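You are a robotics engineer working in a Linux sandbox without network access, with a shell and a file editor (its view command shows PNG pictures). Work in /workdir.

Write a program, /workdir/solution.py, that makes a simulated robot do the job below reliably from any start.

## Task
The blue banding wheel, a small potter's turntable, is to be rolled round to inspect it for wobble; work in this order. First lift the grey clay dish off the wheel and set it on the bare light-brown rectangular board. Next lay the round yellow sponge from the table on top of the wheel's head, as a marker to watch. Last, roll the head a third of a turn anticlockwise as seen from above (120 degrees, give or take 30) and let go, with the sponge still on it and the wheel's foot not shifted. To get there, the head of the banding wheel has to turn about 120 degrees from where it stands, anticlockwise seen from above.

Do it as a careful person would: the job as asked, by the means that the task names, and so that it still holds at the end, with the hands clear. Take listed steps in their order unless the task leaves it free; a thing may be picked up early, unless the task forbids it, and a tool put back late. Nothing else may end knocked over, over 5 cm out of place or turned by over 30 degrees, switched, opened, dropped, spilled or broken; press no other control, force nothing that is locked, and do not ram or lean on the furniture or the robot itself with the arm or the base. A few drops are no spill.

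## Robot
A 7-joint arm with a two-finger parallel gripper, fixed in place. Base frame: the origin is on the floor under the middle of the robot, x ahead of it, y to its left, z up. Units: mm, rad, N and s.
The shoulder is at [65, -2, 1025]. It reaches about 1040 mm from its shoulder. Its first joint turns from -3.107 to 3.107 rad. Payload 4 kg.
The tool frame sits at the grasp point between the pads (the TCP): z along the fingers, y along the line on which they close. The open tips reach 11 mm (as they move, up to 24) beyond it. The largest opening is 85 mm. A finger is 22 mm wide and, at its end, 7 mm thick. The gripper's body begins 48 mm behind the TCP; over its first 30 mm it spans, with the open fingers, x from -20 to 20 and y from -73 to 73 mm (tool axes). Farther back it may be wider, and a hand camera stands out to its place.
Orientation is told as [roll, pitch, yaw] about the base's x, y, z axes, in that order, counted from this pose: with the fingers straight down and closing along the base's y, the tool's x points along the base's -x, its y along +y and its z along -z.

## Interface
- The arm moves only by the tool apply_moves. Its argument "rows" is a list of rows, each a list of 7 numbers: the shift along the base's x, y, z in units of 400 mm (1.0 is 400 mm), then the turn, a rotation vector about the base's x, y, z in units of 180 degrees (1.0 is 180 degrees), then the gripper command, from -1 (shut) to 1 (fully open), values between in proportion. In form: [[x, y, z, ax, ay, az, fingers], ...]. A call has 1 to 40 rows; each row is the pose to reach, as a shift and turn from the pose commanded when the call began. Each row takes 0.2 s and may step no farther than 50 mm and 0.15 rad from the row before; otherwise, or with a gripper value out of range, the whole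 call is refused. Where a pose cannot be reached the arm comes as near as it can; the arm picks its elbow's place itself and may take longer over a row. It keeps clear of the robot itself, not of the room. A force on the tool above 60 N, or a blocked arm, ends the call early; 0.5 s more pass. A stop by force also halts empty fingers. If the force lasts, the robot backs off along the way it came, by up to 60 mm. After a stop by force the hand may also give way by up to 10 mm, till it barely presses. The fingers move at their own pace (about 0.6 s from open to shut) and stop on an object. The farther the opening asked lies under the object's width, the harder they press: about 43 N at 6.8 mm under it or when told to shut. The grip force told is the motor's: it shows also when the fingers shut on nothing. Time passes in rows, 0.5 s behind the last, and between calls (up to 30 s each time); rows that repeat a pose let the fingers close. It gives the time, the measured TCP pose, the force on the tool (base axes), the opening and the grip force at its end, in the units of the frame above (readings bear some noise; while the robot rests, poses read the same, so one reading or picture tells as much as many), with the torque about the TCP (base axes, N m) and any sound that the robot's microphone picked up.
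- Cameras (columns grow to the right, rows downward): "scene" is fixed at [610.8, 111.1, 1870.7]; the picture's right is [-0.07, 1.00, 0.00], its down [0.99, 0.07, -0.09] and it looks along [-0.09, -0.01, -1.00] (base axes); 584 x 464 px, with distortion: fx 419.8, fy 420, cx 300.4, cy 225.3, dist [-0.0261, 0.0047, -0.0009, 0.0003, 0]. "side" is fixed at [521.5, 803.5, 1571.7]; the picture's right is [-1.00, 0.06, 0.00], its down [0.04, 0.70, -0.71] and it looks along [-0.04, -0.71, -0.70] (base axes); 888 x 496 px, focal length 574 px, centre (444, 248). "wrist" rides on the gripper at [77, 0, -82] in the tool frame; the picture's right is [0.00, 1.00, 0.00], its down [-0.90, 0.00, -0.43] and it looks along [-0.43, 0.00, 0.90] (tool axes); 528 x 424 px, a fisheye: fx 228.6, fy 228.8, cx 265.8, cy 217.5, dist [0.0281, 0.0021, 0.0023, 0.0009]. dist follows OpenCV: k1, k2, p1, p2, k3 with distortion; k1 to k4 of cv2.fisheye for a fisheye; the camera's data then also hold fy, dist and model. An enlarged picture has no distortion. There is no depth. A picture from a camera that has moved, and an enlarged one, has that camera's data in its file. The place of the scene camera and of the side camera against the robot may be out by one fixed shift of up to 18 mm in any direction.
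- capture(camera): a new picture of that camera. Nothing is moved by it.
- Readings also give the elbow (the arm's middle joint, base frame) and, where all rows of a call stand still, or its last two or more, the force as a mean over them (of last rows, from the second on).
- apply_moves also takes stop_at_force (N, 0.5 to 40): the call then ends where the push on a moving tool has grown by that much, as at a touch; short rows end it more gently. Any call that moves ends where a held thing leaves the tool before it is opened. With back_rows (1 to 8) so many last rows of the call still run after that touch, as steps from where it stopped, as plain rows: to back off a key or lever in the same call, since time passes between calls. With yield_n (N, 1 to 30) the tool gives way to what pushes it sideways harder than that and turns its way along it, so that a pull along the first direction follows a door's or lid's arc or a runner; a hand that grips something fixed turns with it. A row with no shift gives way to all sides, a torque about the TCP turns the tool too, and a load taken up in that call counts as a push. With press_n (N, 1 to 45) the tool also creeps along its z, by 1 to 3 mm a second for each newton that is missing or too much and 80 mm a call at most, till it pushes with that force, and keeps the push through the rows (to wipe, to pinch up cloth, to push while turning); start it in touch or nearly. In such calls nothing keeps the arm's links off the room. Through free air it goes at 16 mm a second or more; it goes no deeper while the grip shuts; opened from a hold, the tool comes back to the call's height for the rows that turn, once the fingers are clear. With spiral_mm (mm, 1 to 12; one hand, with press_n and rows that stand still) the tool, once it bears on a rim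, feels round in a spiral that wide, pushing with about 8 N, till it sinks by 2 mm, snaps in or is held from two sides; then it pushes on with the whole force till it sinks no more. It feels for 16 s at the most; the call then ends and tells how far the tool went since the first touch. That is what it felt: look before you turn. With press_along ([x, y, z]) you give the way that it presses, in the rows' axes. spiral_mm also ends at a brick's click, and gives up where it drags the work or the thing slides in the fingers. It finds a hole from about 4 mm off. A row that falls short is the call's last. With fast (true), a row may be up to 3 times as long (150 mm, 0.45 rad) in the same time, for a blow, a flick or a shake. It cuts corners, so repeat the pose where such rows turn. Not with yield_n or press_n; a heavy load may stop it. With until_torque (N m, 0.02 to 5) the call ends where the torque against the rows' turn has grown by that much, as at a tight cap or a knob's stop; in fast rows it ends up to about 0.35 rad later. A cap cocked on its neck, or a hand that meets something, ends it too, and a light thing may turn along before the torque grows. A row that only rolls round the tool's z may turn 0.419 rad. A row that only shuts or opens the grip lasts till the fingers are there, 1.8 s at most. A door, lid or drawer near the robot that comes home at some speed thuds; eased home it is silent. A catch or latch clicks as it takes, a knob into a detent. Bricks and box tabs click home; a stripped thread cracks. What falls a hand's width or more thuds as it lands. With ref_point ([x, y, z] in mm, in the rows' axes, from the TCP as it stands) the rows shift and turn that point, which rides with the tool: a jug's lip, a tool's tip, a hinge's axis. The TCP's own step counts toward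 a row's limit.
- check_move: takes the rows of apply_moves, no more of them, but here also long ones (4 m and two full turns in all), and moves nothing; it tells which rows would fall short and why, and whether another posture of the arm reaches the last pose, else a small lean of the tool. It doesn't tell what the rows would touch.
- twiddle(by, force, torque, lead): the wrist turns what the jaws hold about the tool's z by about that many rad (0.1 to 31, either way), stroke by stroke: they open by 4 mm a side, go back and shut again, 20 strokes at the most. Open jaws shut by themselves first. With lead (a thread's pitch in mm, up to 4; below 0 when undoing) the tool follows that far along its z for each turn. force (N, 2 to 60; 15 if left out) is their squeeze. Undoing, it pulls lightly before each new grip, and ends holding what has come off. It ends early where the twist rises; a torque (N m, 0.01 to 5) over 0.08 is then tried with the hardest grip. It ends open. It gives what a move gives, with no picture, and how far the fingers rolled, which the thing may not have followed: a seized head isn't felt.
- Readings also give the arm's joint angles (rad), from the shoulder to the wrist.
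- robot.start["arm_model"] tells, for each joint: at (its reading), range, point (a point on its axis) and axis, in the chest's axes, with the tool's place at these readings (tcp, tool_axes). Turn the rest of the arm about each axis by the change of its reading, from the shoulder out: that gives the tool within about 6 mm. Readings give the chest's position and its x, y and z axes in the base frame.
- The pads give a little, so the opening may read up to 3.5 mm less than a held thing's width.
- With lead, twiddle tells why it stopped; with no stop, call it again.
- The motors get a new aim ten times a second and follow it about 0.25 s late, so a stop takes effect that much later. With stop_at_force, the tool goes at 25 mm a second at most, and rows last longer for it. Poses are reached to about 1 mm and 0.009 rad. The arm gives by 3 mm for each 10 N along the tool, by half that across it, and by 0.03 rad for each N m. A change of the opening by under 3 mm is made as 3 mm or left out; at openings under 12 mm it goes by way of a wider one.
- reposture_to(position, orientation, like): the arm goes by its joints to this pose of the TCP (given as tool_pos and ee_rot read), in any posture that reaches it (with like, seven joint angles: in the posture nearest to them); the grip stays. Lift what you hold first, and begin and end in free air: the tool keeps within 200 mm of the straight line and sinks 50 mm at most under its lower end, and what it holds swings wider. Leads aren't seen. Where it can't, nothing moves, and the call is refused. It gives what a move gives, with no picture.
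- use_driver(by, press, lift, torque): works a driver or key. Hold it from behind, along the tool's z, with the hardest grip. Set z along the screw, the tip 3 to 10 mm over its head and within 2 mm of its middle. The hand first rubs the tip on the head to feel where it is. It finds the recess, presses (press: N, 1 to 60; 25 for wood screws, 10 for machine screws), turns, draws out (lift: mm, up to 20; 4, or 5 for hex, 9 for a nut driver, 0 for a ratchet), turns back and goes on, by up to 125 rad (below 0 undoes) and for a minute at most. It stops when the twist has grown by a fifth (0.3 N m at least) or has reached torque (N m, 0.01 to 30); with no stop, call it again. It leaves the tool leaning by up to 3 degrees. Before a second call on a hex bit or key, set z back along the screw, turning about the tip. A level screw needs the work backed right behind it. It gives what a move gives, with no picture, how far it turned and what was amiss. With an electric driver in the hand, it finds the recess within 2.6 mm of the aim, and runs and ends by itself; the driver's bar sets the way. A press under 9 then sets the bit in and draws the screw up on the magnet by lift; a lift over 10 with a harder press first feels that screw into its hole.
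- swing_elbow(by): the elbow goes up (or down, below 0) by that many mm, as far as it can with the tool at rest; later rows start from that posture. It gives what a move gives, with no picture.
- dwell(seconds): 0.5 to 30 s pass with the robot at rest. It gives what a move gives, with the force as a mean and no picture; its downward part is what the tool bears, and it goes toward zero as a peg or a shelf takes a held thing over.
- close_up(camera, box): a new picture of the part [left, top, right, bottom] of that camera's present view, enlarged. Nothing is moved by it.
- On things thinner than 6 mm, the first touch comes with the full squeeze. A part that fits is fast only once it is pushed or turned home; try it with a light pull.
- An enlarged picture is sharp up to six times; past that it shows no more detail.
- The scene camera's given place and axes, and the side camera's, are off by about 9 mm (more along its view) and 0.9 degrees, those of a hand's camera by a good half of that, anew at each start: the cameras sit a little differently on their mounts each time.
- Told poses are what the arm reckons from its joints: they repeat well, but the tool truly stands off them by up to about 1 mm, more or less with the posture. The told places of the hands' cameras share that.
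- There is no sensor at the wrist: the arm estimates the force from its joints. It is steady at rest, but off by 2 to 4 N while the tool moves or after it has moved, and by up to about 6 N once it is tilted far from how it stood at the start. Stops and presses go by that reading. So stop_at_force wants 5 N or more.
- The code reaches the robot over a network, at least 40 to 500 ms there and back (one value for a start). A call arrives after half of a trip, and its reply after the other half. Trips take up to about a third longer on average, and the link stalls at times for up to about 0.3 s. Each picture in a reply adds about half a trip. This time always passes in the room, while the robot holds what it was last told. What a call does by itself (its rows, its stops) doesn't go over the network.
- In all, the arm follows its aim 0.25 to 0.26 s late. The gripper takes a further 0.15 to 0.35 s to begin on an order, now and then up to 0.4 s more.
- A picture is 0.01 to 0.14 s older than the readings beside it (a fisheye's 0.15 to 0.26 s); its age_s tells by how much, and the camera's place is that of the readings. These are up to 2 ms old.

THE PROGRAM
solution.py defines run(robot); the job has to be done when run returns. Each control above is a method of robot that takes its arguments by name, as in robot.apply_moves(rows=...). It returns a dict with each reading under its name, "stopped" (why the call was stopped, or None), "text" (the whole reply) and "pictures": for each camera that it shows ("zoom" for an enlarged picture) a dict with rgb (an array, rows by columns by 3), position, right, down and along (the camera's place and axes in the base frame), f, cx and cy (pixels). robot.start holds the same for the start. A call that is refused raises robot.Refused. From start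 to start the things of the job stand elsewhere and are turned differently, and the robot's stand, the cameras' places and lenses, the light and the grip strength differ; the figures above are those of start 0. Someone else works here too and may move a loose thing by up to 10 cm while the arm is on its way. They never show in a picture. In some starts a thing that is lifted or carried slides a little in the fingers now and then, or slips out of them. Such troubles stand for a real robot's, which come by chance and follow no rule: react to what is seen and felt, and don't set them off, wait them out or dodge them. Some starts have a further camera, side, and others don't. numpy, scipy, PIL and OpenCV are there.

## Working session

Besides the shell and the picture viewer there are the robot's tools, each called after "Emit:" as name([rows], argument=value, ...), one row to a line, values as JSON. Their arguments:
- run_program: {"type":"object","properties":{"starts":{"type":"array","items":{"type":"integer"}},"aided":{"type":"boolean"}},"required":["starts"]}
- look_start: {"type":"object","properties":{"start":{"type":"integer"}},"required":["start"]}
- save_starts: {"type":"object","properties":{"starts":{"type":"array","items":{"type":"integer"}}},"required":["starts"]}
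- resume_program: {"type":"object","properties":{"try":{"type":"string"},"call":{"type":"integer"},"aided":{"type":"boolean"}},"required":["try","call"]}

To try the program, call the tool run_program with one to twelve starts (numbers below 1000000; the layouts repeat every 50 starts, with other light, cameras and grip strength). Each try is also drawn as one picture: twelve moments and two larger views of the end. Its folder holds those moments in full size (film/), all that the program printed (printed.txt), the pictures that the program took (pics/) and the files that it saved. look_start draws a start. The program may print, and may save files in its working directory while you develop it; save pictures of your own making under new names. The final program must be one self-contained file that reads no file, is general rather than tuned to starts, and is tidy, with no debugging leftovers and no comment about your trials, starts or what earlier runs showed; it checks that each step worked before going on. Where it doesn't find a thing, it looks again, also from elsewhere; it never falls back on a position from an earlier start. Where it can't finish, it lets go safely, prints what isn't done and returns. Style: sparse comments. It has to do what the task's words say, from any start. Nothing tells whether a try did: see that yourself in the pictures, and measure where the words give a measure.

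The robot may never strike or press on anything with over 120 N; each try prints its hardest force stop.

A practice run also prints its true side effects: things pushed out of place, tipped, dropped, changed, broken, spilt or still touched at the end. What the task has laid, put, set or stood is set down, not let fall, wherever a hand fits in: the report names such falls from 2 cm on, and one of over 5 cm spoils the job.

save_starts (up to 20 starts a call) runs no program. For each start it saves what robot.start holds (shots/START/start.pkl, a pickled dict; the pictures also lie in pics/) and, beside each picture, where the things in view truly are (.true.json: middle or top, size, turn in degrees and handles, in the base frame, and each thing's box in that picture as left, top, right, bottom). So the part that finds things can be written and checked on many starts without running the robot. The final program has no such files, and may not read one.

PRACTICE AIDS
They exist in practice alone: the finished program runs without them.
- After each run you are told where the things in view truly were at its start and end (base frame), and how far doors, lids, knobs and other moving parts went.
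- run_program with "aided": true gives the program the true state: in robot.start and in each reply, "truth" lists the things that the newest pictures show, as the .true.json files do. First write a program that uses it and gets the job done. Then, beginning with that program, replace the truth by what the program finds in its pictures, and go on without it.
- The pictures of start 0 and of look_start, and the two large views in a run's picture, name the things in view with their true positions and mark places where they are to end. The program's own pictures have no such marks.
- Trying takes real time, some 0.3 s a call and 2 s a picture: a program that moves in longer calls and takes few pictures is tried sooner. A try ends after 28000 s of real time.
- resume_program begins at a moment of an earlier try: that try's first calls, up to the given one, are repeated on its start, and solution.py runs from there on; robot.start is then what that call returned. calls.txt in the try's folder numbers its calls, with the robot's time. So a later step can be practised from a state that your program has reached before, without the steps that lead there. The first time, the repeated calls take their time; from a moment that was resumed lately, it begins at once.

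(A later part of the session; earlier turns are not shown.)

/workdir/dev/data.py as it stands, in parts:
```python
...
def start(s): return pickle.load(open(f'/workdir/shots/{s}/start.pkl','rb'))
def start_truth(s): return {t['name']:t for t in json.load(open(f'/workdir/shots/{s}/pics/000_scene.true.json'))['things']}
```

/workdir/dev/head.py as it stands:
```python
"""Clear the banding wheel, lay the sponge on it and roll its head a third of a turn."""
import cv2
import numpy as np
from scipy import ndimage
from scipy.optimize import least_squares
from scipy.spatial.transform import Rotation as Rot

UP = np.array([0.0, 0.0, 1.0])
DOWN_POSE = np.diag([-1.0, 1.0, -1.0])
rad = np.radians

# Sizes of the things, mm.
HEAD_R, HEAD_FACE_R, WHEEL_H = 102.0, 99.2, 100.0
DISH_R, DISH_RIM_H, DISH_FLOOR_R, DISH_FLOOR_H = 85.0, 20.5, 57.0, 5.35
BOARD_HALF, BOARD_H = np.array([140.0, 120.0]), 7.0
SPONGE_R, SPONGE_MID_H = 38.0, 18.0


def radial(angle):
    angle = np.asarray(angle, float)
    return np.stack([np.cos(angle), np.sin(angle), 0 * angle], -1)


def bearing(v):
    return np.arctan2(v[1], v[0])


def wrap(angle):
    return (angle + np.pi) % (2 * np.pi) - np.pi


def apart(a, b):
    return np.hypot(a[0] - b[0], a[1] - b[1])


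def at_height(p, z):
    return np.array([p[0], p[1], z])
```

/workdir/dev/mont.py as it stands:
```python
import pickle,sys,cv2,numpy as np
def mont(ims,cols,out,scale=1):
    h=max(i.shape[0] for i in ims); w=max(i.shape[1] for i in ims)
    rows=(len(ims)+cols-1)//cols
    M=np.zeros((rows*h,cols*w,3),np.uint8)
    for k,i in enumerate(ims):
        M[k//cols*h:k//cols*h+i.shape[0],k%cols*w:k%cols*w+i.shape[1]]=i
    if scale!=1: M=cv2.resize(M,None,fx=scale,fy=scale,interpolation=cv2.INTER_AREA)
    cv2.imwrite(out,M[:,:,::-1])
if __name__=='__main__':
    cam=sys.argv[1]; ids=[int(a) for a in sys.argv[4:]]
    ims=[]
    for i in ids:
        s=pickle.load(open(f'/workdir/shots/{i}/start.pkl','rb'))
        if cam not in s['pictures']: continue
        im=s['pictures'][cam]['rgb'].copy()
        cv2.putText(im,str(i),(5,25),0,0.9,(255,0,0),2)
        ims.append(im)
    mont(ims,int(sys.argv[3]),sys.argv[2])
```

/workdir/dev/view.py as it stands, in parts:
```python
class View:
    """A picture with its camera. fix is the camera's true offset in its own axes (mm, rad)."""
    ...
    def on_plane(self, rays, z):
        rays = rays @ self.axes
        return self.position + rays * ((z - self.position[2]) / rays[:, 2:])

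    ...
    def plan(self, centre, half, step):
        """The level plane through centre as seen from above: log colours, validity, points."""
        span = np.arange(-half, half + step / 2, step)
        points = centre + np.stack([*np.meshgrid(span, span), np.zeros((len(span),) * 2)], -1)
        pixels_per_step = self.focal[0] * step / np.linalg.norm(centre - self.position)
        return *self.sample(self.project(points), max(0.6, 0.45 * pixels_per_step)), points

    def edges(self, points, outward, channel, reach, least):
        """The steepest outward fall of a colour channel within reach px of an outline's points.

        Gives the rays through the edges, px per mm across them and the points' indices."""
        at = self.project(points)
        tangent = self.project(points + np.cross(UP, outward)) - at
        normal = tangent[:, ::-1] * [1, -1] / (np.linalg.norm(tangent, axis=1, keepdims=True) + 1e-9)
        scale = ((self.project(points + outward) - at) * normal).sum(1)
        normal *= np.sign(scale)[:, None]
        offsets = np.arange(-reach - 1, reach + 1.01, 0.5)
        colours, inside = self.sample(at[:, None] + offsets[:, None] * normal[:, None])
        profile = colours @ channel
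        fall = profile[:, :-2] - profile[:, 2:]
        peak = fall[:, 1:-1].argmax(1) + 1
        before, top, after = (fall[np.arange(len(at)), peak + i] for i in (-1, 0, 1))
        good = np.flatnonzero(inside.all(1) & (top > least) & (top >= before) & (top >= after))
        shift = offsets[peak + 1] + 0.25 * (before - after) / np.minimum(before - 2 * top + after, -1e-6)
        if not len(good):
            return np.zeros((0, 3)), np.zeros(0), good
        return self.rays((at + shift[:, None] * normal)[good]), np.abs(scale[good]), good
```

View /workdir/dev/m1.png

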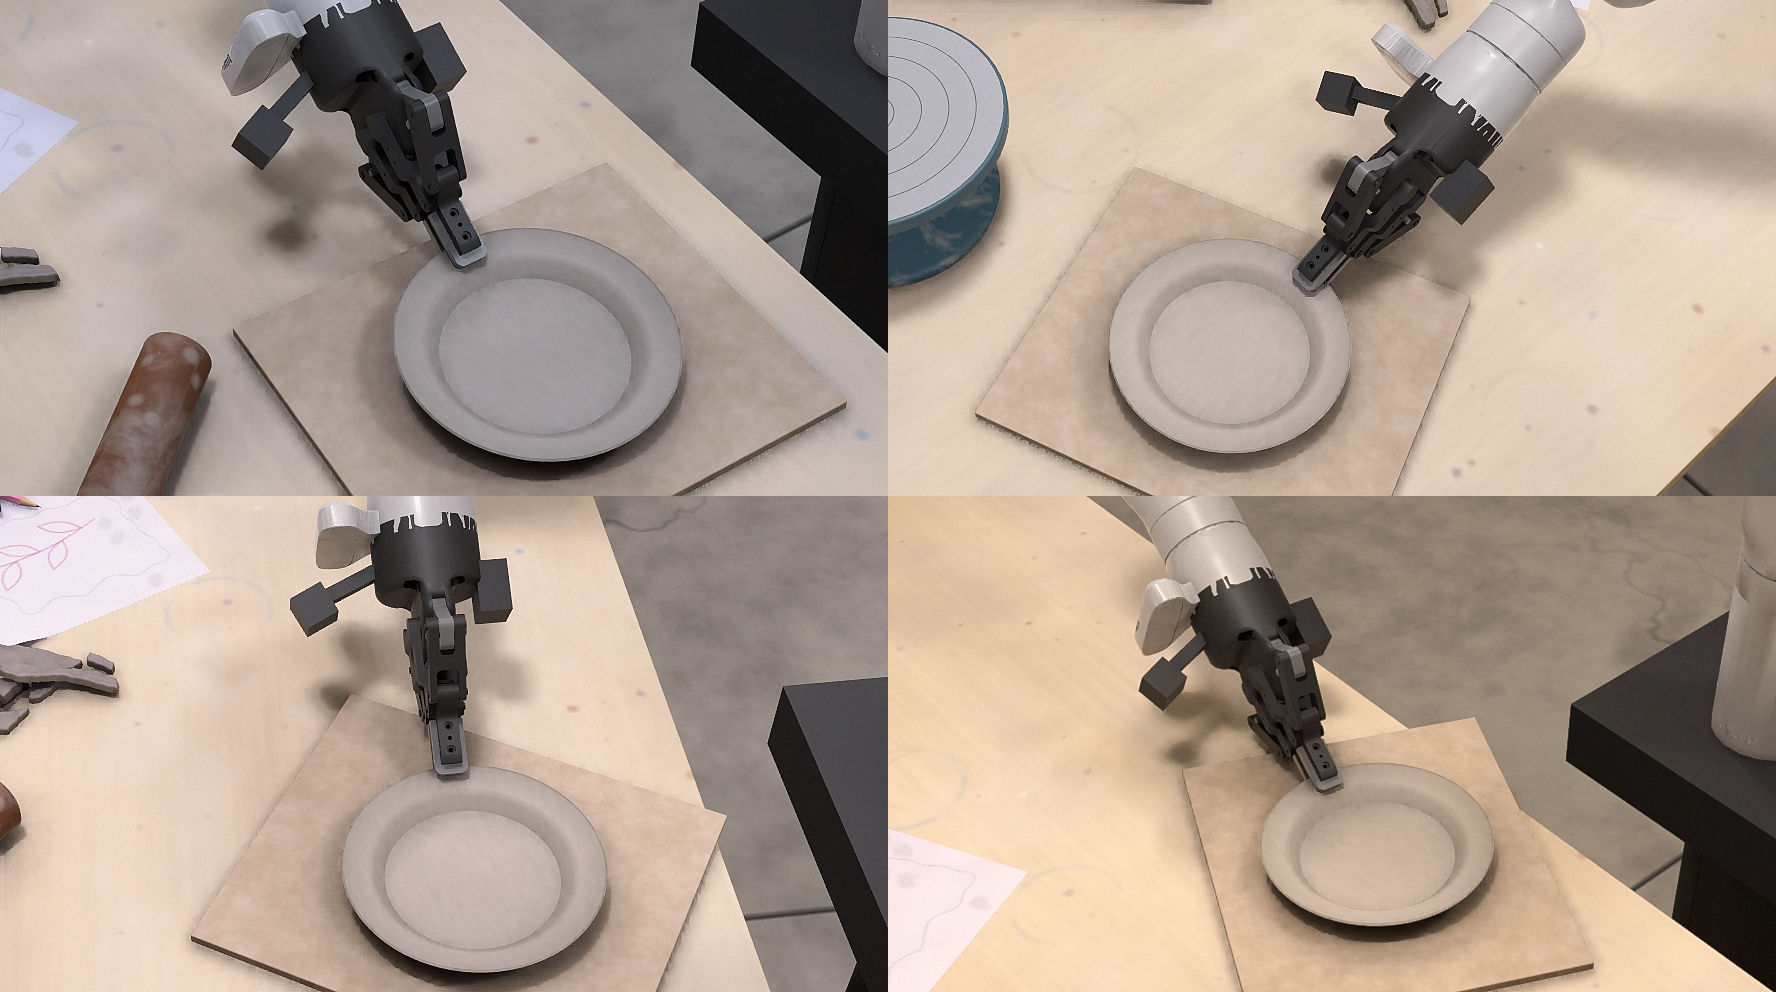

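```bash
cd /workdir/dev; cat > rings.py <<'EOF'

RED, GREEN, BLUE = np.eye(3)
GREY = np.ones(3) / 3
# A ring: radius, height, the channel that falls outward across it, the size of a clear fall.
HEAD_FACE = (HEAD_FACE_R, 0.0, RED, 0.08)
HEAD_SIDE = (HEAD_R, -4.0, BLUE - RED, 0.06)
DISH_FLOOR = (DISH_FLOOR_R, DISH_FLOOR_H, GREY, 0.015)
DISH_RIM_ON_HEAD = (DISH_R, DISH_RIM_H, RED - BLUE, 0.02)
DISH_RIM_ON_WOOD = (DISH_R, DISH_RIM_H, BLUE - RED, 0.03)


def falls(colours, valid, channel, clear):
    """The direction in which a channel falls, at a length that levels off at 1."""
    image = (colours @ channel).astype(np.float32)
    gx, gy = (-cv2.Sobel(image, cv2.CV_32F, *d) / 8 for d in ((1, 0), (0, 1)))
    weight = cv2.erode(valid.astype(np.uint8), np.ones((3, 3))) / (np.hypot(gx, gy) + clear / 2)
    return (gx * weight).astype(np.float32), (gy * weight).astype(np.float32)


def correlate(field, points, outward, step):
    """At each place, how well a field of falls agrees with an outline around it."""
    half = int(np.abs(points[:, :2]).max() / step) + 2
    cols, rows = (np.rint(points[:, :2] / step).astype(int) + half).T
    score = 0
    for part, along in zip(field, outward.T):
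        kernel = np.zeros((2 * half + 1,) * 2, np.float32)
        np.add.at(kernel, (rows, cols), along / len(points))
        score = score + cv2.filter2D(part, -1, kernel, borderType=cv2.BORDER_CONSTANT)
    return score


def peak(score, points, near, span):
    score = np.where(np.linalg.norm(points[..., :2] - near[:2], axis=-1) > span, -1, score)
    at = np.unravel_index(score.argmax(), score.shape)
    return score[at], points[at]


def search_rings(view, rings, near, span, step, rises=(0,)):
    """The best score and place for concentric rings within span of near."""
    outward = radial(np.linspace(0, 2 * np.pi, 240, endpoint=False))
    found = []
    for rise in rises:
        score = 0
        for r, h, channel, clear in rings:
            colours, valid, points = view.plan(near + (rise + h) * UP, span + HEAD_R + 10, step)
            score = score + correlate(falls(colours, valid, channel, clear), r * outward, outward, step)
        found.append(peak(score / len(rings), points - h * UP, near, span))
    return max(found, key=lambda f: f[0])


def ring_misfit(view, ring, rays, scale, centre):
    points = view.on_plane(rays, centre[2] + ring[1])
    return (np.linalg.norm(points[:, :2] - centre[:2], axis=1) - ring[0]) * scale


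def fit_ring(view, ring, guess, free=2):
    """Refine a ring's x, y (and z, if 3 are free). Gives the share that fits, centre, edges."""
    outward = radial(np.linspace(0, 2 * np.pi, 120, endpoint=False))
    centre = guess
    for reach in (5, 3, 2):
        edges = view.edges(centre + ring[0] * outward + ring[1] * UP, outward, ring[2], reach, ring[3] / 2)
        if len(edges[0]) < 20:
            return 0.0, guess, edges
        fit = least_squares(lambda x: ring_misfit(view, ring, *edges, np.r_[x, guess[free:]]), centre[:free],
                            bounds=(guess[:free] - 15, guess[:free] + 15), loss="cauchy", f_scale=reach / 5)
        centre = np.r_[fit.x, guess[free:]]
    close = np.abs(fit.fun) < 1.0
    return close.sum() / len(outward), centre, [part[close] for part in edges]


def search_board(view, near, span, step=4):
    """The best score, centre and yaw for the board, which is a little redder than the table."""
    colours, valid, points = view.plan(near, span + 200, step)
    colours = cv2.GaussianBlur(colours, (0, 0), 0.8)
    redness = colours @ (RED - GREEN)
    valid &= ~ndimage.binary_dilation(redness > 0.3, iterations=3)
    field = falls(colours, valid, RED - GREEN, 0.004)
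    outward = np.repeat(radial(np.arange(4) * np.pi / 2), 70, 0)
    along = np.tile(np.linspace(-0.97, 0.97, 70), 4)[:, None] * np.cross(UP, outward)
    outline = (outward + along) * BOARD_HALF
    found = []
    for yaw in rad(np.arange(0, 180, 2.5)):
        turn = Rot.from_rotvec(yaw * UP)
        found.append((*peak(correlate(field, turn.apply(outline), turn.apply(outward), step), points, near, span), yaw))
    return max(found, key=lambda f: f[0])
EOF
python3 - <<'EOF'
import re
s=open('/workdir/dev/view.py').read()
s=s.replace("Gives the rays through the edges, px per mm across them and the points' indices.","Gives the rays through the edges and the px per mm across them.")
s=s.replace("return np.zeros((0, 3)), np.zeros(0), good","return np.zeros((0, 3)), np.zeros(0)").replace("np.abs(scale[good]), good","np.abs(scale[good])")
open('/workdir/dev/view.py','w').write(s)
s=open('/workdir/dev/head.py').read()
s=s.replace("np.array([140.0, 120.0])","np.array([140.0, 120.0, 0.0])")
open('/workdir/dev/head.py','w').write(s)
EOF
cat > t7.py <<'EOF'
for f in ('head','view','rings','data'): exec(open(f'/workdir/dev/{f}.py').read())
import time
np.set_printoptions(precision=0,suppress=True,linewidth=200)
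peak0=peak
def test(v,T,near,span):
    global peak
    B=np.array(T['centre']); B[2]=787
    peak=peak0; t=time.time(); sc,c,y=search_board(v,near,span); dt=time.time()-t
    def peak(score,points,near,span):
        return peak0(np.where(np.linalg.norm(points[...,:2]-c[:2],axis=-1)<90,-1,score),points,near,span)
    s2=search_board(v,near,span)[0]
    return f'{sc:.2f}/{s2:.2f} {apart(c,B):3.0f} {(np.degrees(y)-T["yaw"]+90)%180-90:3.0f}'
for s in range(20):
    T=start_truth(s)['spare board']; P=start(s)['pictures']
    out=[test(View(P[c]),T,np.array([550,0,787.]),650) for c in ('scene','side')]
    if s<13:
        for t in ('sc0','sc1','sc2','sc3','g3','g8'):
            B=np.array(T['centre']); B[2]=787
            out.append(test(View(pic(s,t)),T,B+[20,30,0],150))
    print(s,' | '.join(out),flush=True)
EOF
time python3 t7.py
```

```text
0 0.75/0.57   4  -0 | 0.67/0.38  18  -0 | 0.74/0.26   7  -0 | 0.37/0.28  70   7 | 0.72/0.33   7  -0 | 0.72/0.34   7  -0 | 0.72/0.39   7  -0 | 0.60/0.29   7  -0
1 0.71/0.39  14   3 | 0.64/0.36  26   0 | 0.72/0.39  16   0 | 0.66/0.47  13   3 | 0.55/0.37  11  -4 | 0.67/0.39  16   0 | 0.67/0.40   7   3 | 0.73/0.30   4   0
2 0.73/0.44  18   1 | 0.77/0.51  15   1 | 0.55/0.33  36  -2 | 0.73/0.32  20   1 | 0.65/0.31  20   1 | 0.73/0.30  20   1 | 0.61/0.42   2   1 | 0.58/0.35   2   1
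3 0.57/0.49  25   2 | 0.73/0.43   2  -1 | 0.68/0.38  22   2 | 0.65/0.35  22   2 | 0.56/0.34  24   2 | 0.64/0.47  20   2 | 0.52/0.35   7   2 | 0.73/0.35   4  -1
4 0.57/0.37   7   1 | 0.49/0.46  57 -82 | 0.56/0.32  11  -2 | 0.45/0.34  50   6 | 0.47/0.32  27 -89 | 0.56/0.32   4   1 | 0.61/0.37   4  -2 | 0.67/0.31   2   1
5 0.74/0.41  19  -0 | 0.68/0.33   2   2 | 0.74/0.30  19  -0 | 0.57/0.45  16  -0 | 0.71/0.34  19  -0 | 0.58/0.41  16  -0 | 0.59/0.44   2  -0 | 0.66/0.31   7   2
6 0.76/0.46  20   2 | 0.79/0.45   9  -1 | 0.69/0.35  21  -1 | 0.76/0.31  20   2 | 0.61/0.31  20   2 | 0.76/0.28  20   2 | 0.74/0.44   6  -1 | 0.81/0.32   7  -1
7 0.73/0.50   8   1 | 0.57/0.37  13  -2 | 0.75/0.31  11   1 | 0.49/0.39  62  -2 | 0.61/0.33  11   1 | 0.63/0.32  10  -2 | 0.66/0.47   4   1 | 0.49/0.33   4  -2
8 0.71/0.45  20   0 | 0.63/0.36  16   0 | 0.70/0.37  18   0 | 0.43/0.32 105   8 | 0.53/0.36  18   0 | 0.62/0.38  21   0 | 0.55/0.41  10   0 | 0.52/0.37  27  88
9 0.72/0.39  17   2 | 0.72/0.39   8   2 | 0.72/0.42  17   2 | 0.43/0.37 141 -16 | 0.55/0.39  17   2 | 0.72/0.40  17   2 | 0.76/0.50   2   2 | 0.73/0.31   2   2
10 0.64/0.44  31   0 | 0.60/0.38  12   0 | 0.62/0.38  30   0 | 0.40/0.40 125 -22 | 0.50/0.33  30   0 | 0.60/0.34  30   0 | 0.63/0.38   4   0 | 0.55/0.34   8   0
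11 0.73/0.38   9  -1 | 0.64/0.50  13  -1 | 0.73/0.34  11  -1 | 0.60/0.46  11  -1 | 0.58/0.31  11  -1 | 0.67/0.33  11   2 | 0.61/0.42  13  -1 | 0.53/0.31  13  -1
12 0.73/0.37  22   1 | 0.80/0.35  24   1 | 0.73/0.36  25   1 | 0.67/0.40  22   1 | 0.50/0.35  22   1 | 0.73/0.35  22   1 | 0.68/0.43   2  -2 | 0.69/0.31   2   1
13 0.72/0.48  18   0 | 0.73/0.45  10   0
14 0.69/0.49  19   0 | 0.58/0.34  16   0
15 0.60/0.40  11   1 | 0.63/0.42   5  -2
16 0.66/0.43  11   0 | 0.74/0.46  15   0
17 0.68/0.45   5  -0 | 0.72/0.46   7  -0
18 0.64/0.45  18  -1 | 0.60/0.37  17  -1
19 0.74/0.46   7   0 | 0.66/0.45  19   0
real	3m36.861s
user	3m36.321s
sys	0m0.632s
```

```bash
cd /workdir/dev; python3 - <<'EOF'
s=open('rings.py').read()
i=s.index('def search_board')
s=s[:i]+'''def table_colour(colours, valid):
    grey = colours @ GREY
    return np.median(colours[valid & (grey >= np.percentile(grey[valid], 60))], 0) if valid.any() else np.zeros(3)


def is_wood(colours, table):
    off = colours - table
    return (np.abs(off @ (RED - GREEN) - 0.015) < 0.045) & (np.abs(off @ (RED - BLUE) - 0.02) < 0.09) & (off @ GREY > -0.6)


def search_board(view, near, span, step=4):
    """The best score, centre and yaw for the board, which is a little redder than the table."""
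    colours, valid, points = view.plan(near, span + 260, step)
    colours = cv2.GaussianBlur(colours, (0, 0), 0.8)
    wood = (valid & is_wood(colours, table_colour(colours, valid))).astype(np.float32)
    redness = (colours @ (RED - GREEN)).astype(np.float32)
    reach = np.hypot(*np.meshgrid(*[np.arange(-260, 261, step)] * 2))
    means = []
    for area in (reach < 125, (reach > 170) & (reach < 260)):
        total, share = (cv2.filter2D(a, -1, np.float32(area / area.sum())) for a in (wood * redness, wood))
        means.append((total / np.maximum(share, 1e-3), share))
    (inner, inner_share), (outer, _) = means
    likely = np.clip(0.4 + (inner - outer) / 0.015, 0, 1) * np.clip(inner_share / 0.3, 0, 1)
    field = falls(colours, valid, RED - GREEN, 0.004)
    outward = np.repeat(radial(np.arange(4) * np.pi / 2), 70, 0)
    along = np.tile(np.linspace(-0.97, 0.97, 70), 4)[:, None] * np.cross(UP, outward)
    outline = (outward + along) * BOARD_HALF
    found = []
    for yaw in rad(np.arange(0, 180, 2.5)):
        turn = Rot.from_rotvec(yaw * UP)
        score = correlate(field, turn.apply(outline), turn.apply(outward), step)
        found.append((*peak(score * likely, points, near, span), yaw))
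    return max(found, key=lambda f: f[0])
'''
open('rings.py','w').write(s)
EOF
cat > t8.py <<'EOF'
for f in ('head','view','rings','data'): exec(open(f'/workdir/dev/{f}.py').read())
from mont import mont
ims=[]
for s in (0,1,3,4,7,8,10):
  for t in ('start','side','sc2','g3','g8','s0'):
    B=np.array(tru(s,'g3')['round sponge' if t=='s0' else 'spare board']['centre']); B[2]=787
    v=View(start(s)['pictures']['scene'] if t=='start' else start(s)['pictures']['side'] if t=='side' else pic(s,t))
    col,valid,pts=v.plan(np.array([550,0,787.]),910,6) if t in('start','side') else v.plan(B,410 if t!='s0' else 200,2.7 if t!='s0' else 1.32)
    col=cv2.GaussianBlur(col,(0,0),.8)
    w=valid&is_wood(col,table_colour(col,valid))
    im=np.clip(np.exp(col)-8,0,255); im[~w]=im[~w]*.5+[0,0,110]; im[~valid]=0
    ims.append(im.astype(np.uint8))
mont(ims,6,'m1.png',.9)
EOF
python3 t8.py
```

```text
(no output)
```

View /workdir/dev/m1.png

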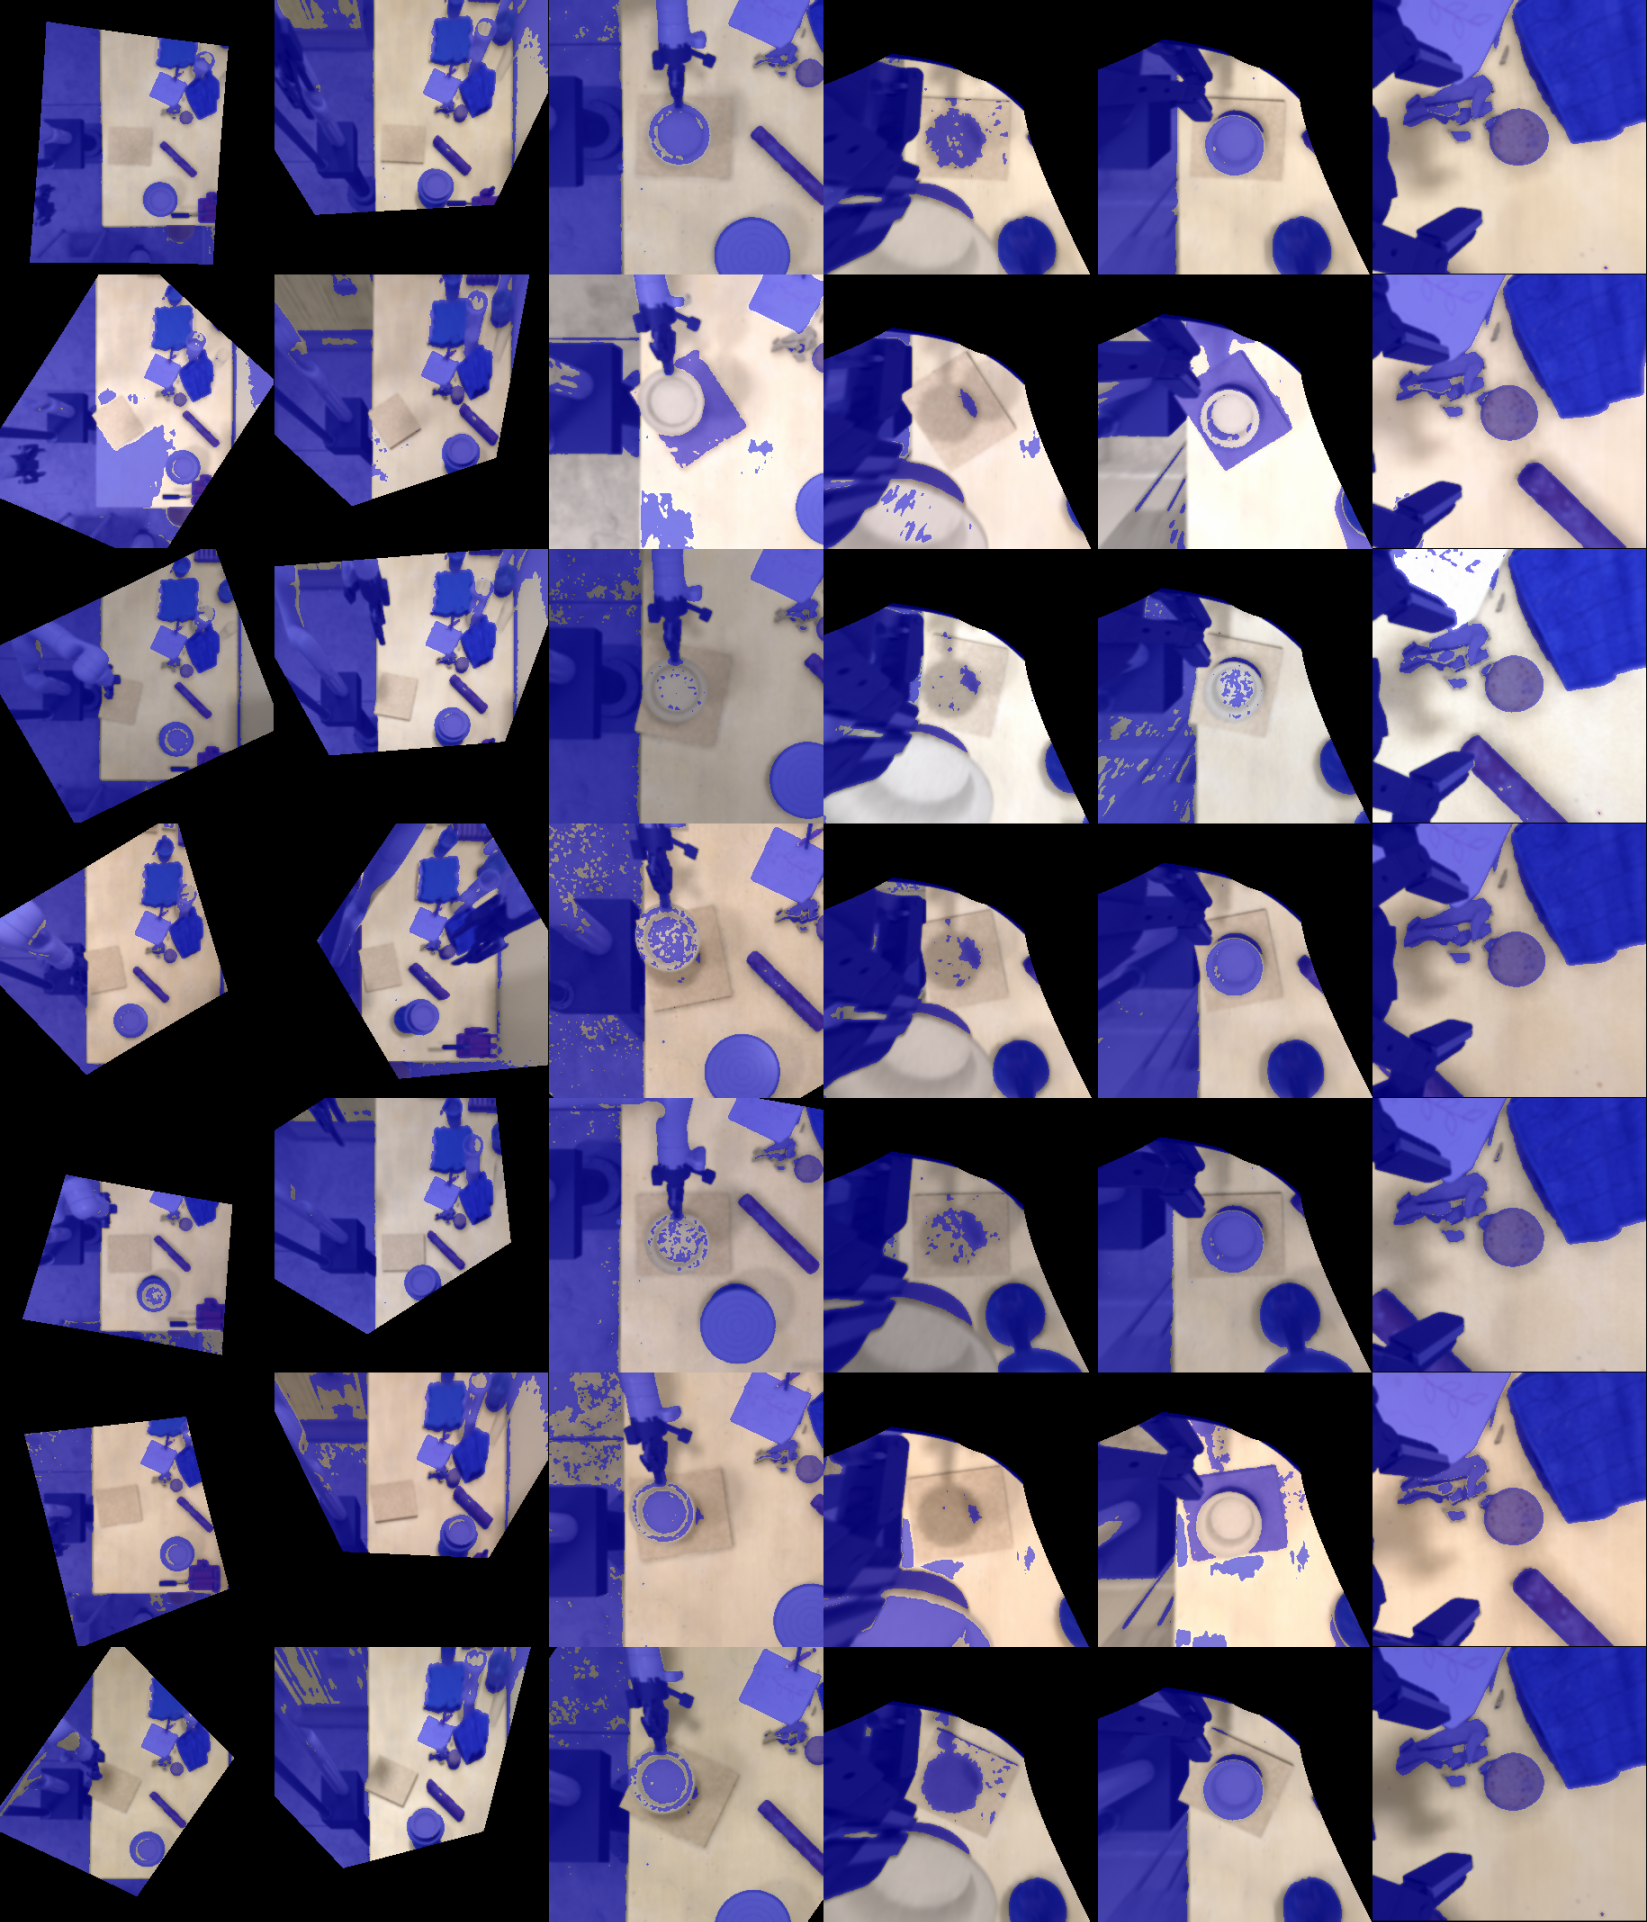

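```bash
cd /workdir/dev; python3 - <<'EOF'
s=open('rings.py').read()
i=s.index('def table_colour')
s=s[:i]+'''def search_board(view, near, span, step=4):
    """The best score, centre and yaw for the board, which is a little redder than the table."""
    colours, valid, points = view.plan(near, span + 240, step)
    colours = cv2.GaussianBlur(colours, (0, 0), 0.8)
    redness = np.where(valid, colours @ (RED - GREEN), -1).astype(np.float32)
    coarse = cv2.resize(redness, None, fx=step / 16, fy=step / 16, interpolation=cv2.INTER_AREA)
    coarse[coarse > 0.3] = -1
    reach = np.hypot(*np.meshgrid(*[np.arange(-240, 241, 16)] * 2))
    inner, outer = (ndimage.percentile_filter(coarse, 75, footprint=area)
                    for area in (reach < 130, (reach > 175) & (reach < 240)))
    likely = cv2.resize(np.clip(0.4 + (inner - outer) / 0.02, 0, 1), redness.shape)
    field = falls(colours, valid & (redness < 0.3), RED - GREEN, 0.004)
    outward = np.repeat(radial(np.arange(4) * np.pi / 2), 70, 0)
    along = np.tile(np.linspace(-0.97, 0.97, 70), 4)[:, None] * np.cross(UP, outward)
    outline = (outward + along) * BOARD_HALF
    found = []
    for yaw in rad(np.arange(0, 180, 2.5)):
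        turn = Rot.from_rotvec(yaw * UP)
        score = correlate(field, turn.apply(outline), turn.apply(outward), step)
        found.append((*peak(score * likely, points, near, span), yaw))
    return max(found, key=lambda f: f[0])
'''
open('rings.py','w').write(s)
EOF
sed -i 's/for s in range(20):/import sys\nfor s in range(int(sys.argv[1]),20,2):/' t7.py
export OMP_NUM_THREADS=1; (python3 t7.py 0 > o0.txt & python3 t7.py 1 > o1.txt; wait); cat o0.txt o1.txt | sort -n
```

```text
0 0.75/0.57   4  -0 | 0.67/0.38  18  -0 | 0.74/0.26   7  -0 | 0.37/0.28  70   7 | 0.72/0.27   7  -0 | 0.72/0.34   7  -0 | 0.72/0.39   7  -0 | 0.60/0.21   7  -0
1 0.71/0.36  14   3 | 0.64/0.36  26   0 | 0.72/0.39  16   0 | 0.66/0.47  13   3 | 0.55/0.36  11  -4 | 0.67/0.38  16   0 | 0.67/0.32   7   3 | 0.73/0.30   4   0
2 0.73/0.34  18   1 | 0.77/0.46  15   1 | 0.55/0.33  36  -2 | 0.73/0.32  20   1 | 0.65/0.31  20   1 | 0.73/0.30  20   1 | 0.61/0.42   2   1 | 0.58/0.26   2   1
3 0.57/0.44  25   2 | 0.73/0.40   2  -1 | 0.68/0.38  22   2 | 0.65/0.35  22   2 | 0.56/0.34  24   2 | 0.64/0.47  20   2 | 0.52/0.35   7   2 | 0.73/0.29   4  -1
4 0.57/0.36   7   1 | 0.49/0.46  57 -82 | 0.54/0.32   8   1 | 0.45/0.34  50   6 | 0.47/0.32  27 -89 | 0.56/0.32   4   1 | 0.61/0.35   4  -2 | 0.67/0.32   2   1
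5 0.74/0.37  19  -0 | 0.68/0.36   2   2 | 0.74/0.30  19  -0 | 0.57/0.45  16  -0 | 0.71/0.30  19  -0 | 0.58/0.41  16  -0 | 0.59/0.44   2  -0 | 0.66/0.31   7   2
6 0.76/0.43  20   2 | 0.79/0.44   9  -1 | 0.69/0.35  21  -1 | 0.76/0.31  20   2 | 0.61/0.31  20   2 | 0.76/0.28  20   2 | 0.74/0.44   6  -1 | 0.81/0.27   7  -1
7 0.73/0.43   8   1 | 0.57/0.38  13  -2 | 0.75/0.31  11   1 | 0.49/0.39  62  -2 | 0.61/0.34  11   1 | 0.63/0.33  10  -2 | 0.66/0.43   4   1 | 0.49/0.30   4  -2
8 0.71/0.39  20   0 | 0.63/0.37  16   0 | 0.70/0.37  18   0 | 0.43/0.32 105   8 | 0.53/0.36  18   0 | 0.62/0.38  21   0 | 0.55/0.32  10   0 | 0.52/0.26  27  88
9 0.72/0.39  17   2 | 0.72/0.40   8   2 | 0.72/0.42  17   2 | 0.43/0.37 141 -16 | 0.55/0.39  17   2 | 0.72/0.40  17   2 | 0.76/0.50   2   2 | 0.73/0.31   2   2
10 0.64/0.40  31   0 | 0.60/0.32  12   0 | 0.62/0.38  30   0 | 0.40/0.40 125 -22 | 0.50/0.27  30   0 | 0.60/0.34  30   0 | 0.63/0.38   4   0 | 0.55/0.31   8   0
11 0.73/0.32   9  -1 | 0.64/0.33  13  -1 | 0.73/0.34  11  -1 | 0.60/0.46  11  -1 | 0.58/0.21  11  -1 | 0.67/0.33  11   2 | 0.61/0.42  13  -1 | 0.53/0.27  13  -1
12 0.73/0.37  22   1 | 0.80/0.34  24   1 | 0.73/0.36  25   1 | 0.67/0.40  22   1 | 0.50/0.35  22   1 | 0.73/0.35  22   1 | 0.68/0.43   2  -2 | 0.69/0.27   2   1
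13 0.72/0.33  18   0 | 0.73/0.43  10   0
14 0.69/0.43  19   0 | 0.58/0.39  16   0
15 0.60/0.35  11   1 | 0.63/0.42   5  -2
16 0.66/0.42  11   0 | 0.74/0.46  15   0
17 0.68/0.31   5  -0 | 0.72/0.35   7  -0
18 0.64/0.45  18  -1 | 0.60/0.36  17  -1
19 0.74/0.33   7   0 | 0.66/0.29  19   0
```

```bash
cd /workdir/dev; cat > t9.py <<'EOF'
for f in ('head','view','rings','data'): exec(open(f'/workdir/dev/{f}.py').read())
np.set_printoptions(precision=0,suppress=True,linewidth=200)
peak0=peak
v=View(start(0)['pictures']['scene']); near=np.array([550,0,787.])
sc,c,y=search_board(v,near,650); print(sc,c,np.degrees(y))
def peak(score,points,near,span):
    return peak0(np.where(np.linalg.norm(points[...,:2]-c[:2],axis=-1)<90,-1,score),points,near,span)
print(search_board(v,near,650))
peak=peak0
print('dish on wood: sc3 global, sc0 global(no dish), g8, g8 fit')
for s in range(13):
    T=tru(s,'g8'); C=np.array(T['clay dish']['centre']); C[2]=787
    R=[DISH_RIM_ON_WOOD,DISH_FLOOR]
    a=search_rings(View(pic(s,'sc3')),R,np.array([550,0,783.]),650,3)
    b=search_rings(View(pic(s,'sc0')),R,np.array([550,0,783.]),650,3)
    v=View(pic(s,'g8')); g=search_rings(v,R,C+[30,20,0],150,2); g2=search_rings(v,R,C+[30,20,-7],150,2)
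    h=search_rings(View(pic(s,'g3')),R,C+[30,20,0],150,2)
    f=fit_ring(v,DISH_FLOOR,g[1])
    W=np.array(T['banding wheel']['top'])
    k=search_rings(View(pic(s,'v0')),[DISH_RIM_ON_HEAD,DISH_FLOOR],W,100,2,(-8,-4,0,4,8))
    k2=search_rings(View(pic(s,'p4')),[DISH_RIM_ON_HEAD,DISH_FLOOR],W,100,2,(-8,-4,0,4,8))
    k3=search_rings(View(pic(s,'sc3')),[DISH_RIM_ON_HEAD,DISH_FLOOR],W,100,2)
    k4=search_rings(View(start(s)['pictures']['scene']),[DISH_RIM_ON_HEAD,DISH_FLOOR],W,100,2)
    print(s,f'{a[0]:.2f}',a[1]-C,f'no:{b[0]:.2f}',b[1],f'| g8 {g[0]:.2f} {g2[0]:.2f} no:{h[0]:.2f}',g[1]-C,f'{f[0]:.2f}',f[1]-C,f'| head {k[0]:.2f} no:{k2[0]:.2f} scene {k4[0]:.2f} no:{k3[0]:.2f}')
EOF
python3 t9.py
```

```text
0.7530942 [504.  62. 787.] 2.5
(np.float32(0.5739589), array([456., 478., 787.]), np.float64(0.0))
dish on wood: sc3 global, sc0 global(no dish), g8, g8 fit
0 0.78 [-4. -2. -4.] no:0.42 [283. 492. 783.] | g8 0.73 0.70 no:0.22 [6. 8. 0.] 0.91 [6. 8. 0.] | head 0.72 no:0.20 scene 0.80 no:0.33
1 0.74 [ 3. -6. -4.] no:0.35 [241. 318. 783.] | g8 0.65 0.63 no:0.16 [-8.  6.  0.] 0.83 [-7.  4.  0.] | head 0.65 no:0.21 scene 0.79 no:0.28Traceback (most recent call last):
  File "/workdir/dev/t9.py", line 19, in <module>
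    W=np.array(T['banding wheel']['top'])
               ~~~~~~~~~~~~~~~~~~^^^^^^^
KeyError: 'top'
```

```bash
cd /workdir/dev; python3 - <<'EOF'
s=open('rings.py').read()
i=s.index('def search_board')
s=s[:i]+'''def search_board(view, near, span, step=4):
    """The best score, centre and yaw for the board, a little redder and darker than the table."""
    colours, valid, points = view.plan(near, span + 200, step)
    colours = cv2.GaussianBlur(colours, (0, 0), 0.8)
    valid &= colours @ (RED - GREEN) < 0.3
    gx, gy = falls(colours, valid, RED - GREEN - 0.15 * GREY, 0.005)
    dark_x, dark_y = falls(cv2.GaussianBlur(colours, (0, 0), 1.5), valid, GREY, 0.06)
    calm = 1 - 0.8 * np.hypot(dark_x, dark_y) ** 2
    outward = np.repeat(radial(np.arange(4) * np.pi / 2), 70, 0)
    along = np.tile(np.linspace(-0.97, 0.97, 70), 4)[:, None] * np.cross(UP, outward)
    outline = (outward + along) * BOARD_HALF
    found = []
    for yaw in rad(np.arange(0, 180, 2.5)):
        turn = Rot.from_rotvec(yaw * UP)
        score = correlate((gx * calm, gy * calm), turn.apply(outline), turn.apply(outward), step)
        found.append((*peak(score, points, near, span), yaw))
    return max(found, key=lambda f: f[0])
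'''
open('rings.py','w').write(s)
EOF
export OMP_NUM_THREADS=1; (python3 t7.py 0 > o0.txt & python3 t7.py 1 > o1.txt; wait); cat o0.txt o1.txt | sort -n
```

```text
0 0.69/0.34   4  -0 | 0.55/0.31  18  -0 | 0.68/0.26   7  -0 | 0.41/0.26  21   2 | 0.64/0.28   7  -0 | 0.62/0.31   7  -0 | 0.48/0.33   7  -0 | 0.59/0.24   7  -0
1 0.59/0.36  14   0 | 0.44/0.34  26   0 | 0.60/0.31  13   0 | 0.56/0.41  13   0 | 0.45/0.34  11  -4 | 0.57/0.31  13   0 | 0.56/0.29   6   0 | 0.60/0.24   4   3
2 0.67/0.27  18   1 | 0.67/0.38  15   1 | 0.53/0.27  22  -2 | 0.67/0.29  20   1 | 0.58/0.29  20   1 | 0.67/0.26  20   1 | 0.46/0.26   4   1 | 0.52/0.23   2  -2
3 0.46/0.35  25  -1 | 0.57/0.28   6  -1 | 0.51/0.35  24  -1 | 0.48/0.31  24  -1 | 0.42/0.29  25  -1 | 0.46/0.39  20  -1 | 0.44/0.30   7   2 | 0.51/0.22   7   4
4 0.49/0.31   6  -2 | 0.47/0.36  57 -82 | 0.42/0.23  10   1 | 0.35/0.27  91   1 | 0.44/0.27   4   1 | 0.48/0.26   4   1 | 0.40/0.34   4  -2 | 0.46/0.24   2  -2
5 0.63/0.30  17  -0 | 0.51/0.29   4   2 | 0.63/0.24  17  -0 | 0.46/0.33  13  -0 | 0.54/0.27  17  -0 | 0.47/0.27  17   2 | 0.46/0.30   4  -0 | 0.54/0.22   4  -0
6 0.57/0.36  21   2 | 0.57/0.38   9   2 | 0.54/0.28  22  -1 | 0.58/0.24  21   2 | 0.42/0.27  24  -1 | 0.59/0.23  21   2 | 0.55/0.34  11  -1 | 0.52/0.22   7  -1
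7 0.67/0.30   8   1 | 0.49/0.29  10   1 | 0.69/0.27   7   1 | 0.41/0.30  82  -2 | 0.59/0.29   6   1 | 0.62/0.32   6   1 | 0.55/0.32   4   1 | 0.43/0.22   4  -2
8 0.63/0.30  17   0 | 0.48/0.31  13   0 | 0.63/0.31  19   0 | 0.36/0.33  36   8 | 0.48/0.31  16   0 | 0.57/0.30  30   0 | 0.42/0.33  11   0 | 0.48/0.32  27  88
9 0.56/0.31  22  -1 | 0.52/0.32   9   2 | 0.55/0.27  19  -1 | 0.34/0.32 123 -24 | 0.41/0.31  19  -1 | 0.57/0.36  19  -1 | 0.49/0.27   2   2 | 0.50/0.24   2   2
10 0.48/0.35  28   0 | 0.44/0.32  13   0 | 0.47/0.27  29   0 | 0.34/0.28 102 -35 | 0.47/0.26  28   0 | 0.42/0.30  24   0 | 0.46/0.26   7   0 | 0.40/0.19   7   0
11 0.65/0.33   9  -1 | 0.51/0.43  13  -1 | 0.66/0.24   7  -1 | 0.55/0.31   7  -1 | 0.54/0.23  11  -1 | 0.62/0.24   7   2 | 0.50/0.31  16  -1 | 0.48/0.18  13  -1
12 0.48/0.32  22   1 | 0.61/0.32  27   1 | 0.48/0.29  24  -2 | 0.47/0.33  21   1 | 0.35/0.30  24  -2 | 0.49/0.27  24  -2 | 0.48/0.33   4   1 | 0.57/0.26   2  -2
13 0.53/0.32  22   0 | 0.57/0.32  10   0
14 0.48/0.41  19   0 | 0.44/0.31  16  88
15 0.46/0.32  11   1 | 0.47/0.33  10   1
16 0.45/0.29  15   0 | 0.43/0.29  12   0
17 0.58/0.30   5  -0 | 0.59/0.30   4  -0
18 0.51/0.38  21   2 | 0.44/0.31  17  -1
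19 0.66/0.34   6   0 | 0.57/0.35  19   0
```

```bash
cd /workdir/dev; python3 - <<'EOF'
s=open('rings.py').read()
i=s.index('def search_board')
s=s[:i]+'''def search_board(view, near, span, step=4):
    """The best score, centre and yaw for the board, a little redder and darker than the table."""
    colours, valid, points = view.plan(near, span + 200, step)
    colours = cv2.GaussianBlur(colours, (0, 0), 0.8)
    field = falls(colours, valid & (colours @ (RED - GREEN) < 0.3), RED - GREEN, 0.004)
    smooth = cv2.GaussianBlur(colours, (0, 0), 0.8)
    normals = np.repeat(radial(np.arange(4) * np.pi / 2), 70, 0)
    along = np.tile(np.linspace(-0.95, 0.95, 70), 4)[:, None] * np.cross(UP, normals)
    found = []
    for yaw in rad(np.arange(0, 180, 2)):
        turn = Rot.from_rotvec(yaw * UP)
        outline, outward = turn.apply((normals + along) * BOARD_HALF), turn.apply(normals)
        score = correlate(field, outline, outward, step)
        for _ in range(2):
            sharpness, centre = peak(score, points, near, span)
            score[np.linalg.norm(points - centre, axis=-1) < 40] = -1
            cells = (centre + outline + np.array([-12, 12])[:, None, None] * outward - points[0, 0]) / step
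            inner, outer = cv2.remap(smooth, np.float32(cells[..., :2]), None, cv2.INTER_LINEAR)
            redder, lighter = (inner - outer) @ (RED - GREEN), (inner - outer) @ GREY
            alike = (lighter > -0.35) & (lighter < 0.1) & (redder > -0.02) & (redder < 0.14)
            contrast = np.mean(alike * np.clip(redder / 0.008 - 1, -1, 1))
            found.append(((2 * sharpness + contrast) / 3, centre, yaw))
    return max(found, key=lambda f: f[0])
'''
open('rings.py','w').write(s)
EOF
export OMP_NUM_THREADS=1; (python3 t7.py 0 > o0.txt & python3 t7.py 1 > o1.txt; wait); cat o0.txt o1.txt | sort -n
```

```text
0 0.83/0.30   4  -1 | 0.77/0.31  18  -1 | 0.83/0.15   7  -1 | 0.31/0.27  73   5 | 0.79/0.17   7  -1 | 0.79/0.21   7  -1 | 0.75/0.33  11  -1 | 0.63/0.11   7  -1
1 0.77/0.29  14   1 | 0.72/0.26  26  -1 | 0.78/0.26  16   1 | 0.71/0.36  13   3 | 0.58/0.28  11  -3 | 0.72/0.33  13   1 | 0.74/0.26   7   1 | 0.77/0.23   4   1
2 0.82/0.19  18   0 | 0.86/0.34  15   0 | 0.51/0.16  36  -2 | 0.82/0.10  20   0 | 0.68/0.13  20   0 | 0.82/0.11  20   0 | 0.65/0.34   2   2 | 0.62/0.17   2   0
3 0.56/0.31  25   1 | 0.76/0.29   2  -1 | 0.70/0.28  24   1 | 0.65/0.22  22   1 | 0.58/0.18  24   1 | 0.64/0.33  21   1 | 0.56/0.22   7   1 | 0.73/0.24   4   1
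4 0.65/0.29   7   1 | 0.53/0.36  20  -1 | 0.60/0.14   8   1 | 0.40/0.17  90   3 | 0.49/0.22   8   1 | 0.64/0.17   4   1 | 0.61/0.24   4  -1 | 0.68/0.21   2  -1
5 0.80/0.25  19   0 | 0.76/0.25   4   2 | 0.80/0.17  19   0 | 0.53/0.30  16   0 | 0.74/0.21  19   0 | 0.61/0.24  16   0 | 0.60/0.29   2  -2 | 0.68/0.19   7   2
6 0.79/0.24  20   0 | 0.81/0.36   9   0 | 0.70/0.17  21  -2 | 0.79/0.12  20   0 | 0.57/0.17  20   0 | 0.78/0.12  20   0 | 0.73/0.34   6  -2 | 0.78/0.16   7   0
7 0.81/0.23   8   1 | 0.65/0.24  13  -1 | 0.82/0.20  11   1 | 0.37/0.21  62  -3 | 0.66/0.18  11   1 | 0.71/0.25  10  -1 | 0.69/0.32   4  -1 | 0.54/0.18   4  -1
8 0.78/0.23  20   0 | 0.70/0.29  16   0 | 0.78/0.24  18  -2 | 0.36/0.21  30   0 | 0.54/0.22  18   0 | 0.68/0.28  21   0 | 0.64/0.33  10   0 | 0.55/0.27  27  88
9 0.75/0.32  15   0 | 0.75/0.32   8   2 | 0.75/0.27  17   0 | 0.28/0.26  23  -2 | 0.50/0.22  17   0 | 0.74/0.31  17   0 | 0.77/0.38   2   2 | 0.74/0.20   2   2
10 0.68/0.31  25   1 | 0.61/0.33  12   1 | 0.65/0.21  30  -1 | 0.29/0.24 136 -47 | 0.53/0.26  24   1 | 0.65/0.26  30  -1 | 0.66/0.28   4   1 | 0.56/0.17   8   1
11 0.80/0.23   9  -1 | 0.71/0.26  13  -1 | 0.80/0.14  11  -1 | 0.63/0.30  11  -1 | 0.61/0.16  11  -1 | 0.75/0.27  11   1 | 0.65/0.28  13  -1 | 0.57/0.14  13  -1
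12 0.73/0.27  22   0 | 0.79/0.26  24   0 | 0.73/0.21  25   0 | 0.65/0.22  24   0 | 0.43/0.19  22   0 | 0.73/0.20  25   0 | 0.69/0.32   2   0 | 0.71/0.20   2   0
13 0.70/0.28  18  -1 | 0.74/0.32   7  -1
14 0.71/0.38  19   1 | 0.62/0.23  16  -1
15 0.48/0.29  11   1 | 0.62/0.26   6   1
16 0.66/0.22  11   0 | 0.71/0.31  15   0
17 0.78/0.35   5   0 | 0.82/0.33   7   0
18 0.67/0.31  18   0 | 0.72/0.30  13   0
19 0.82/0.22   7   1 | 0.75/0.32  19  -1
```

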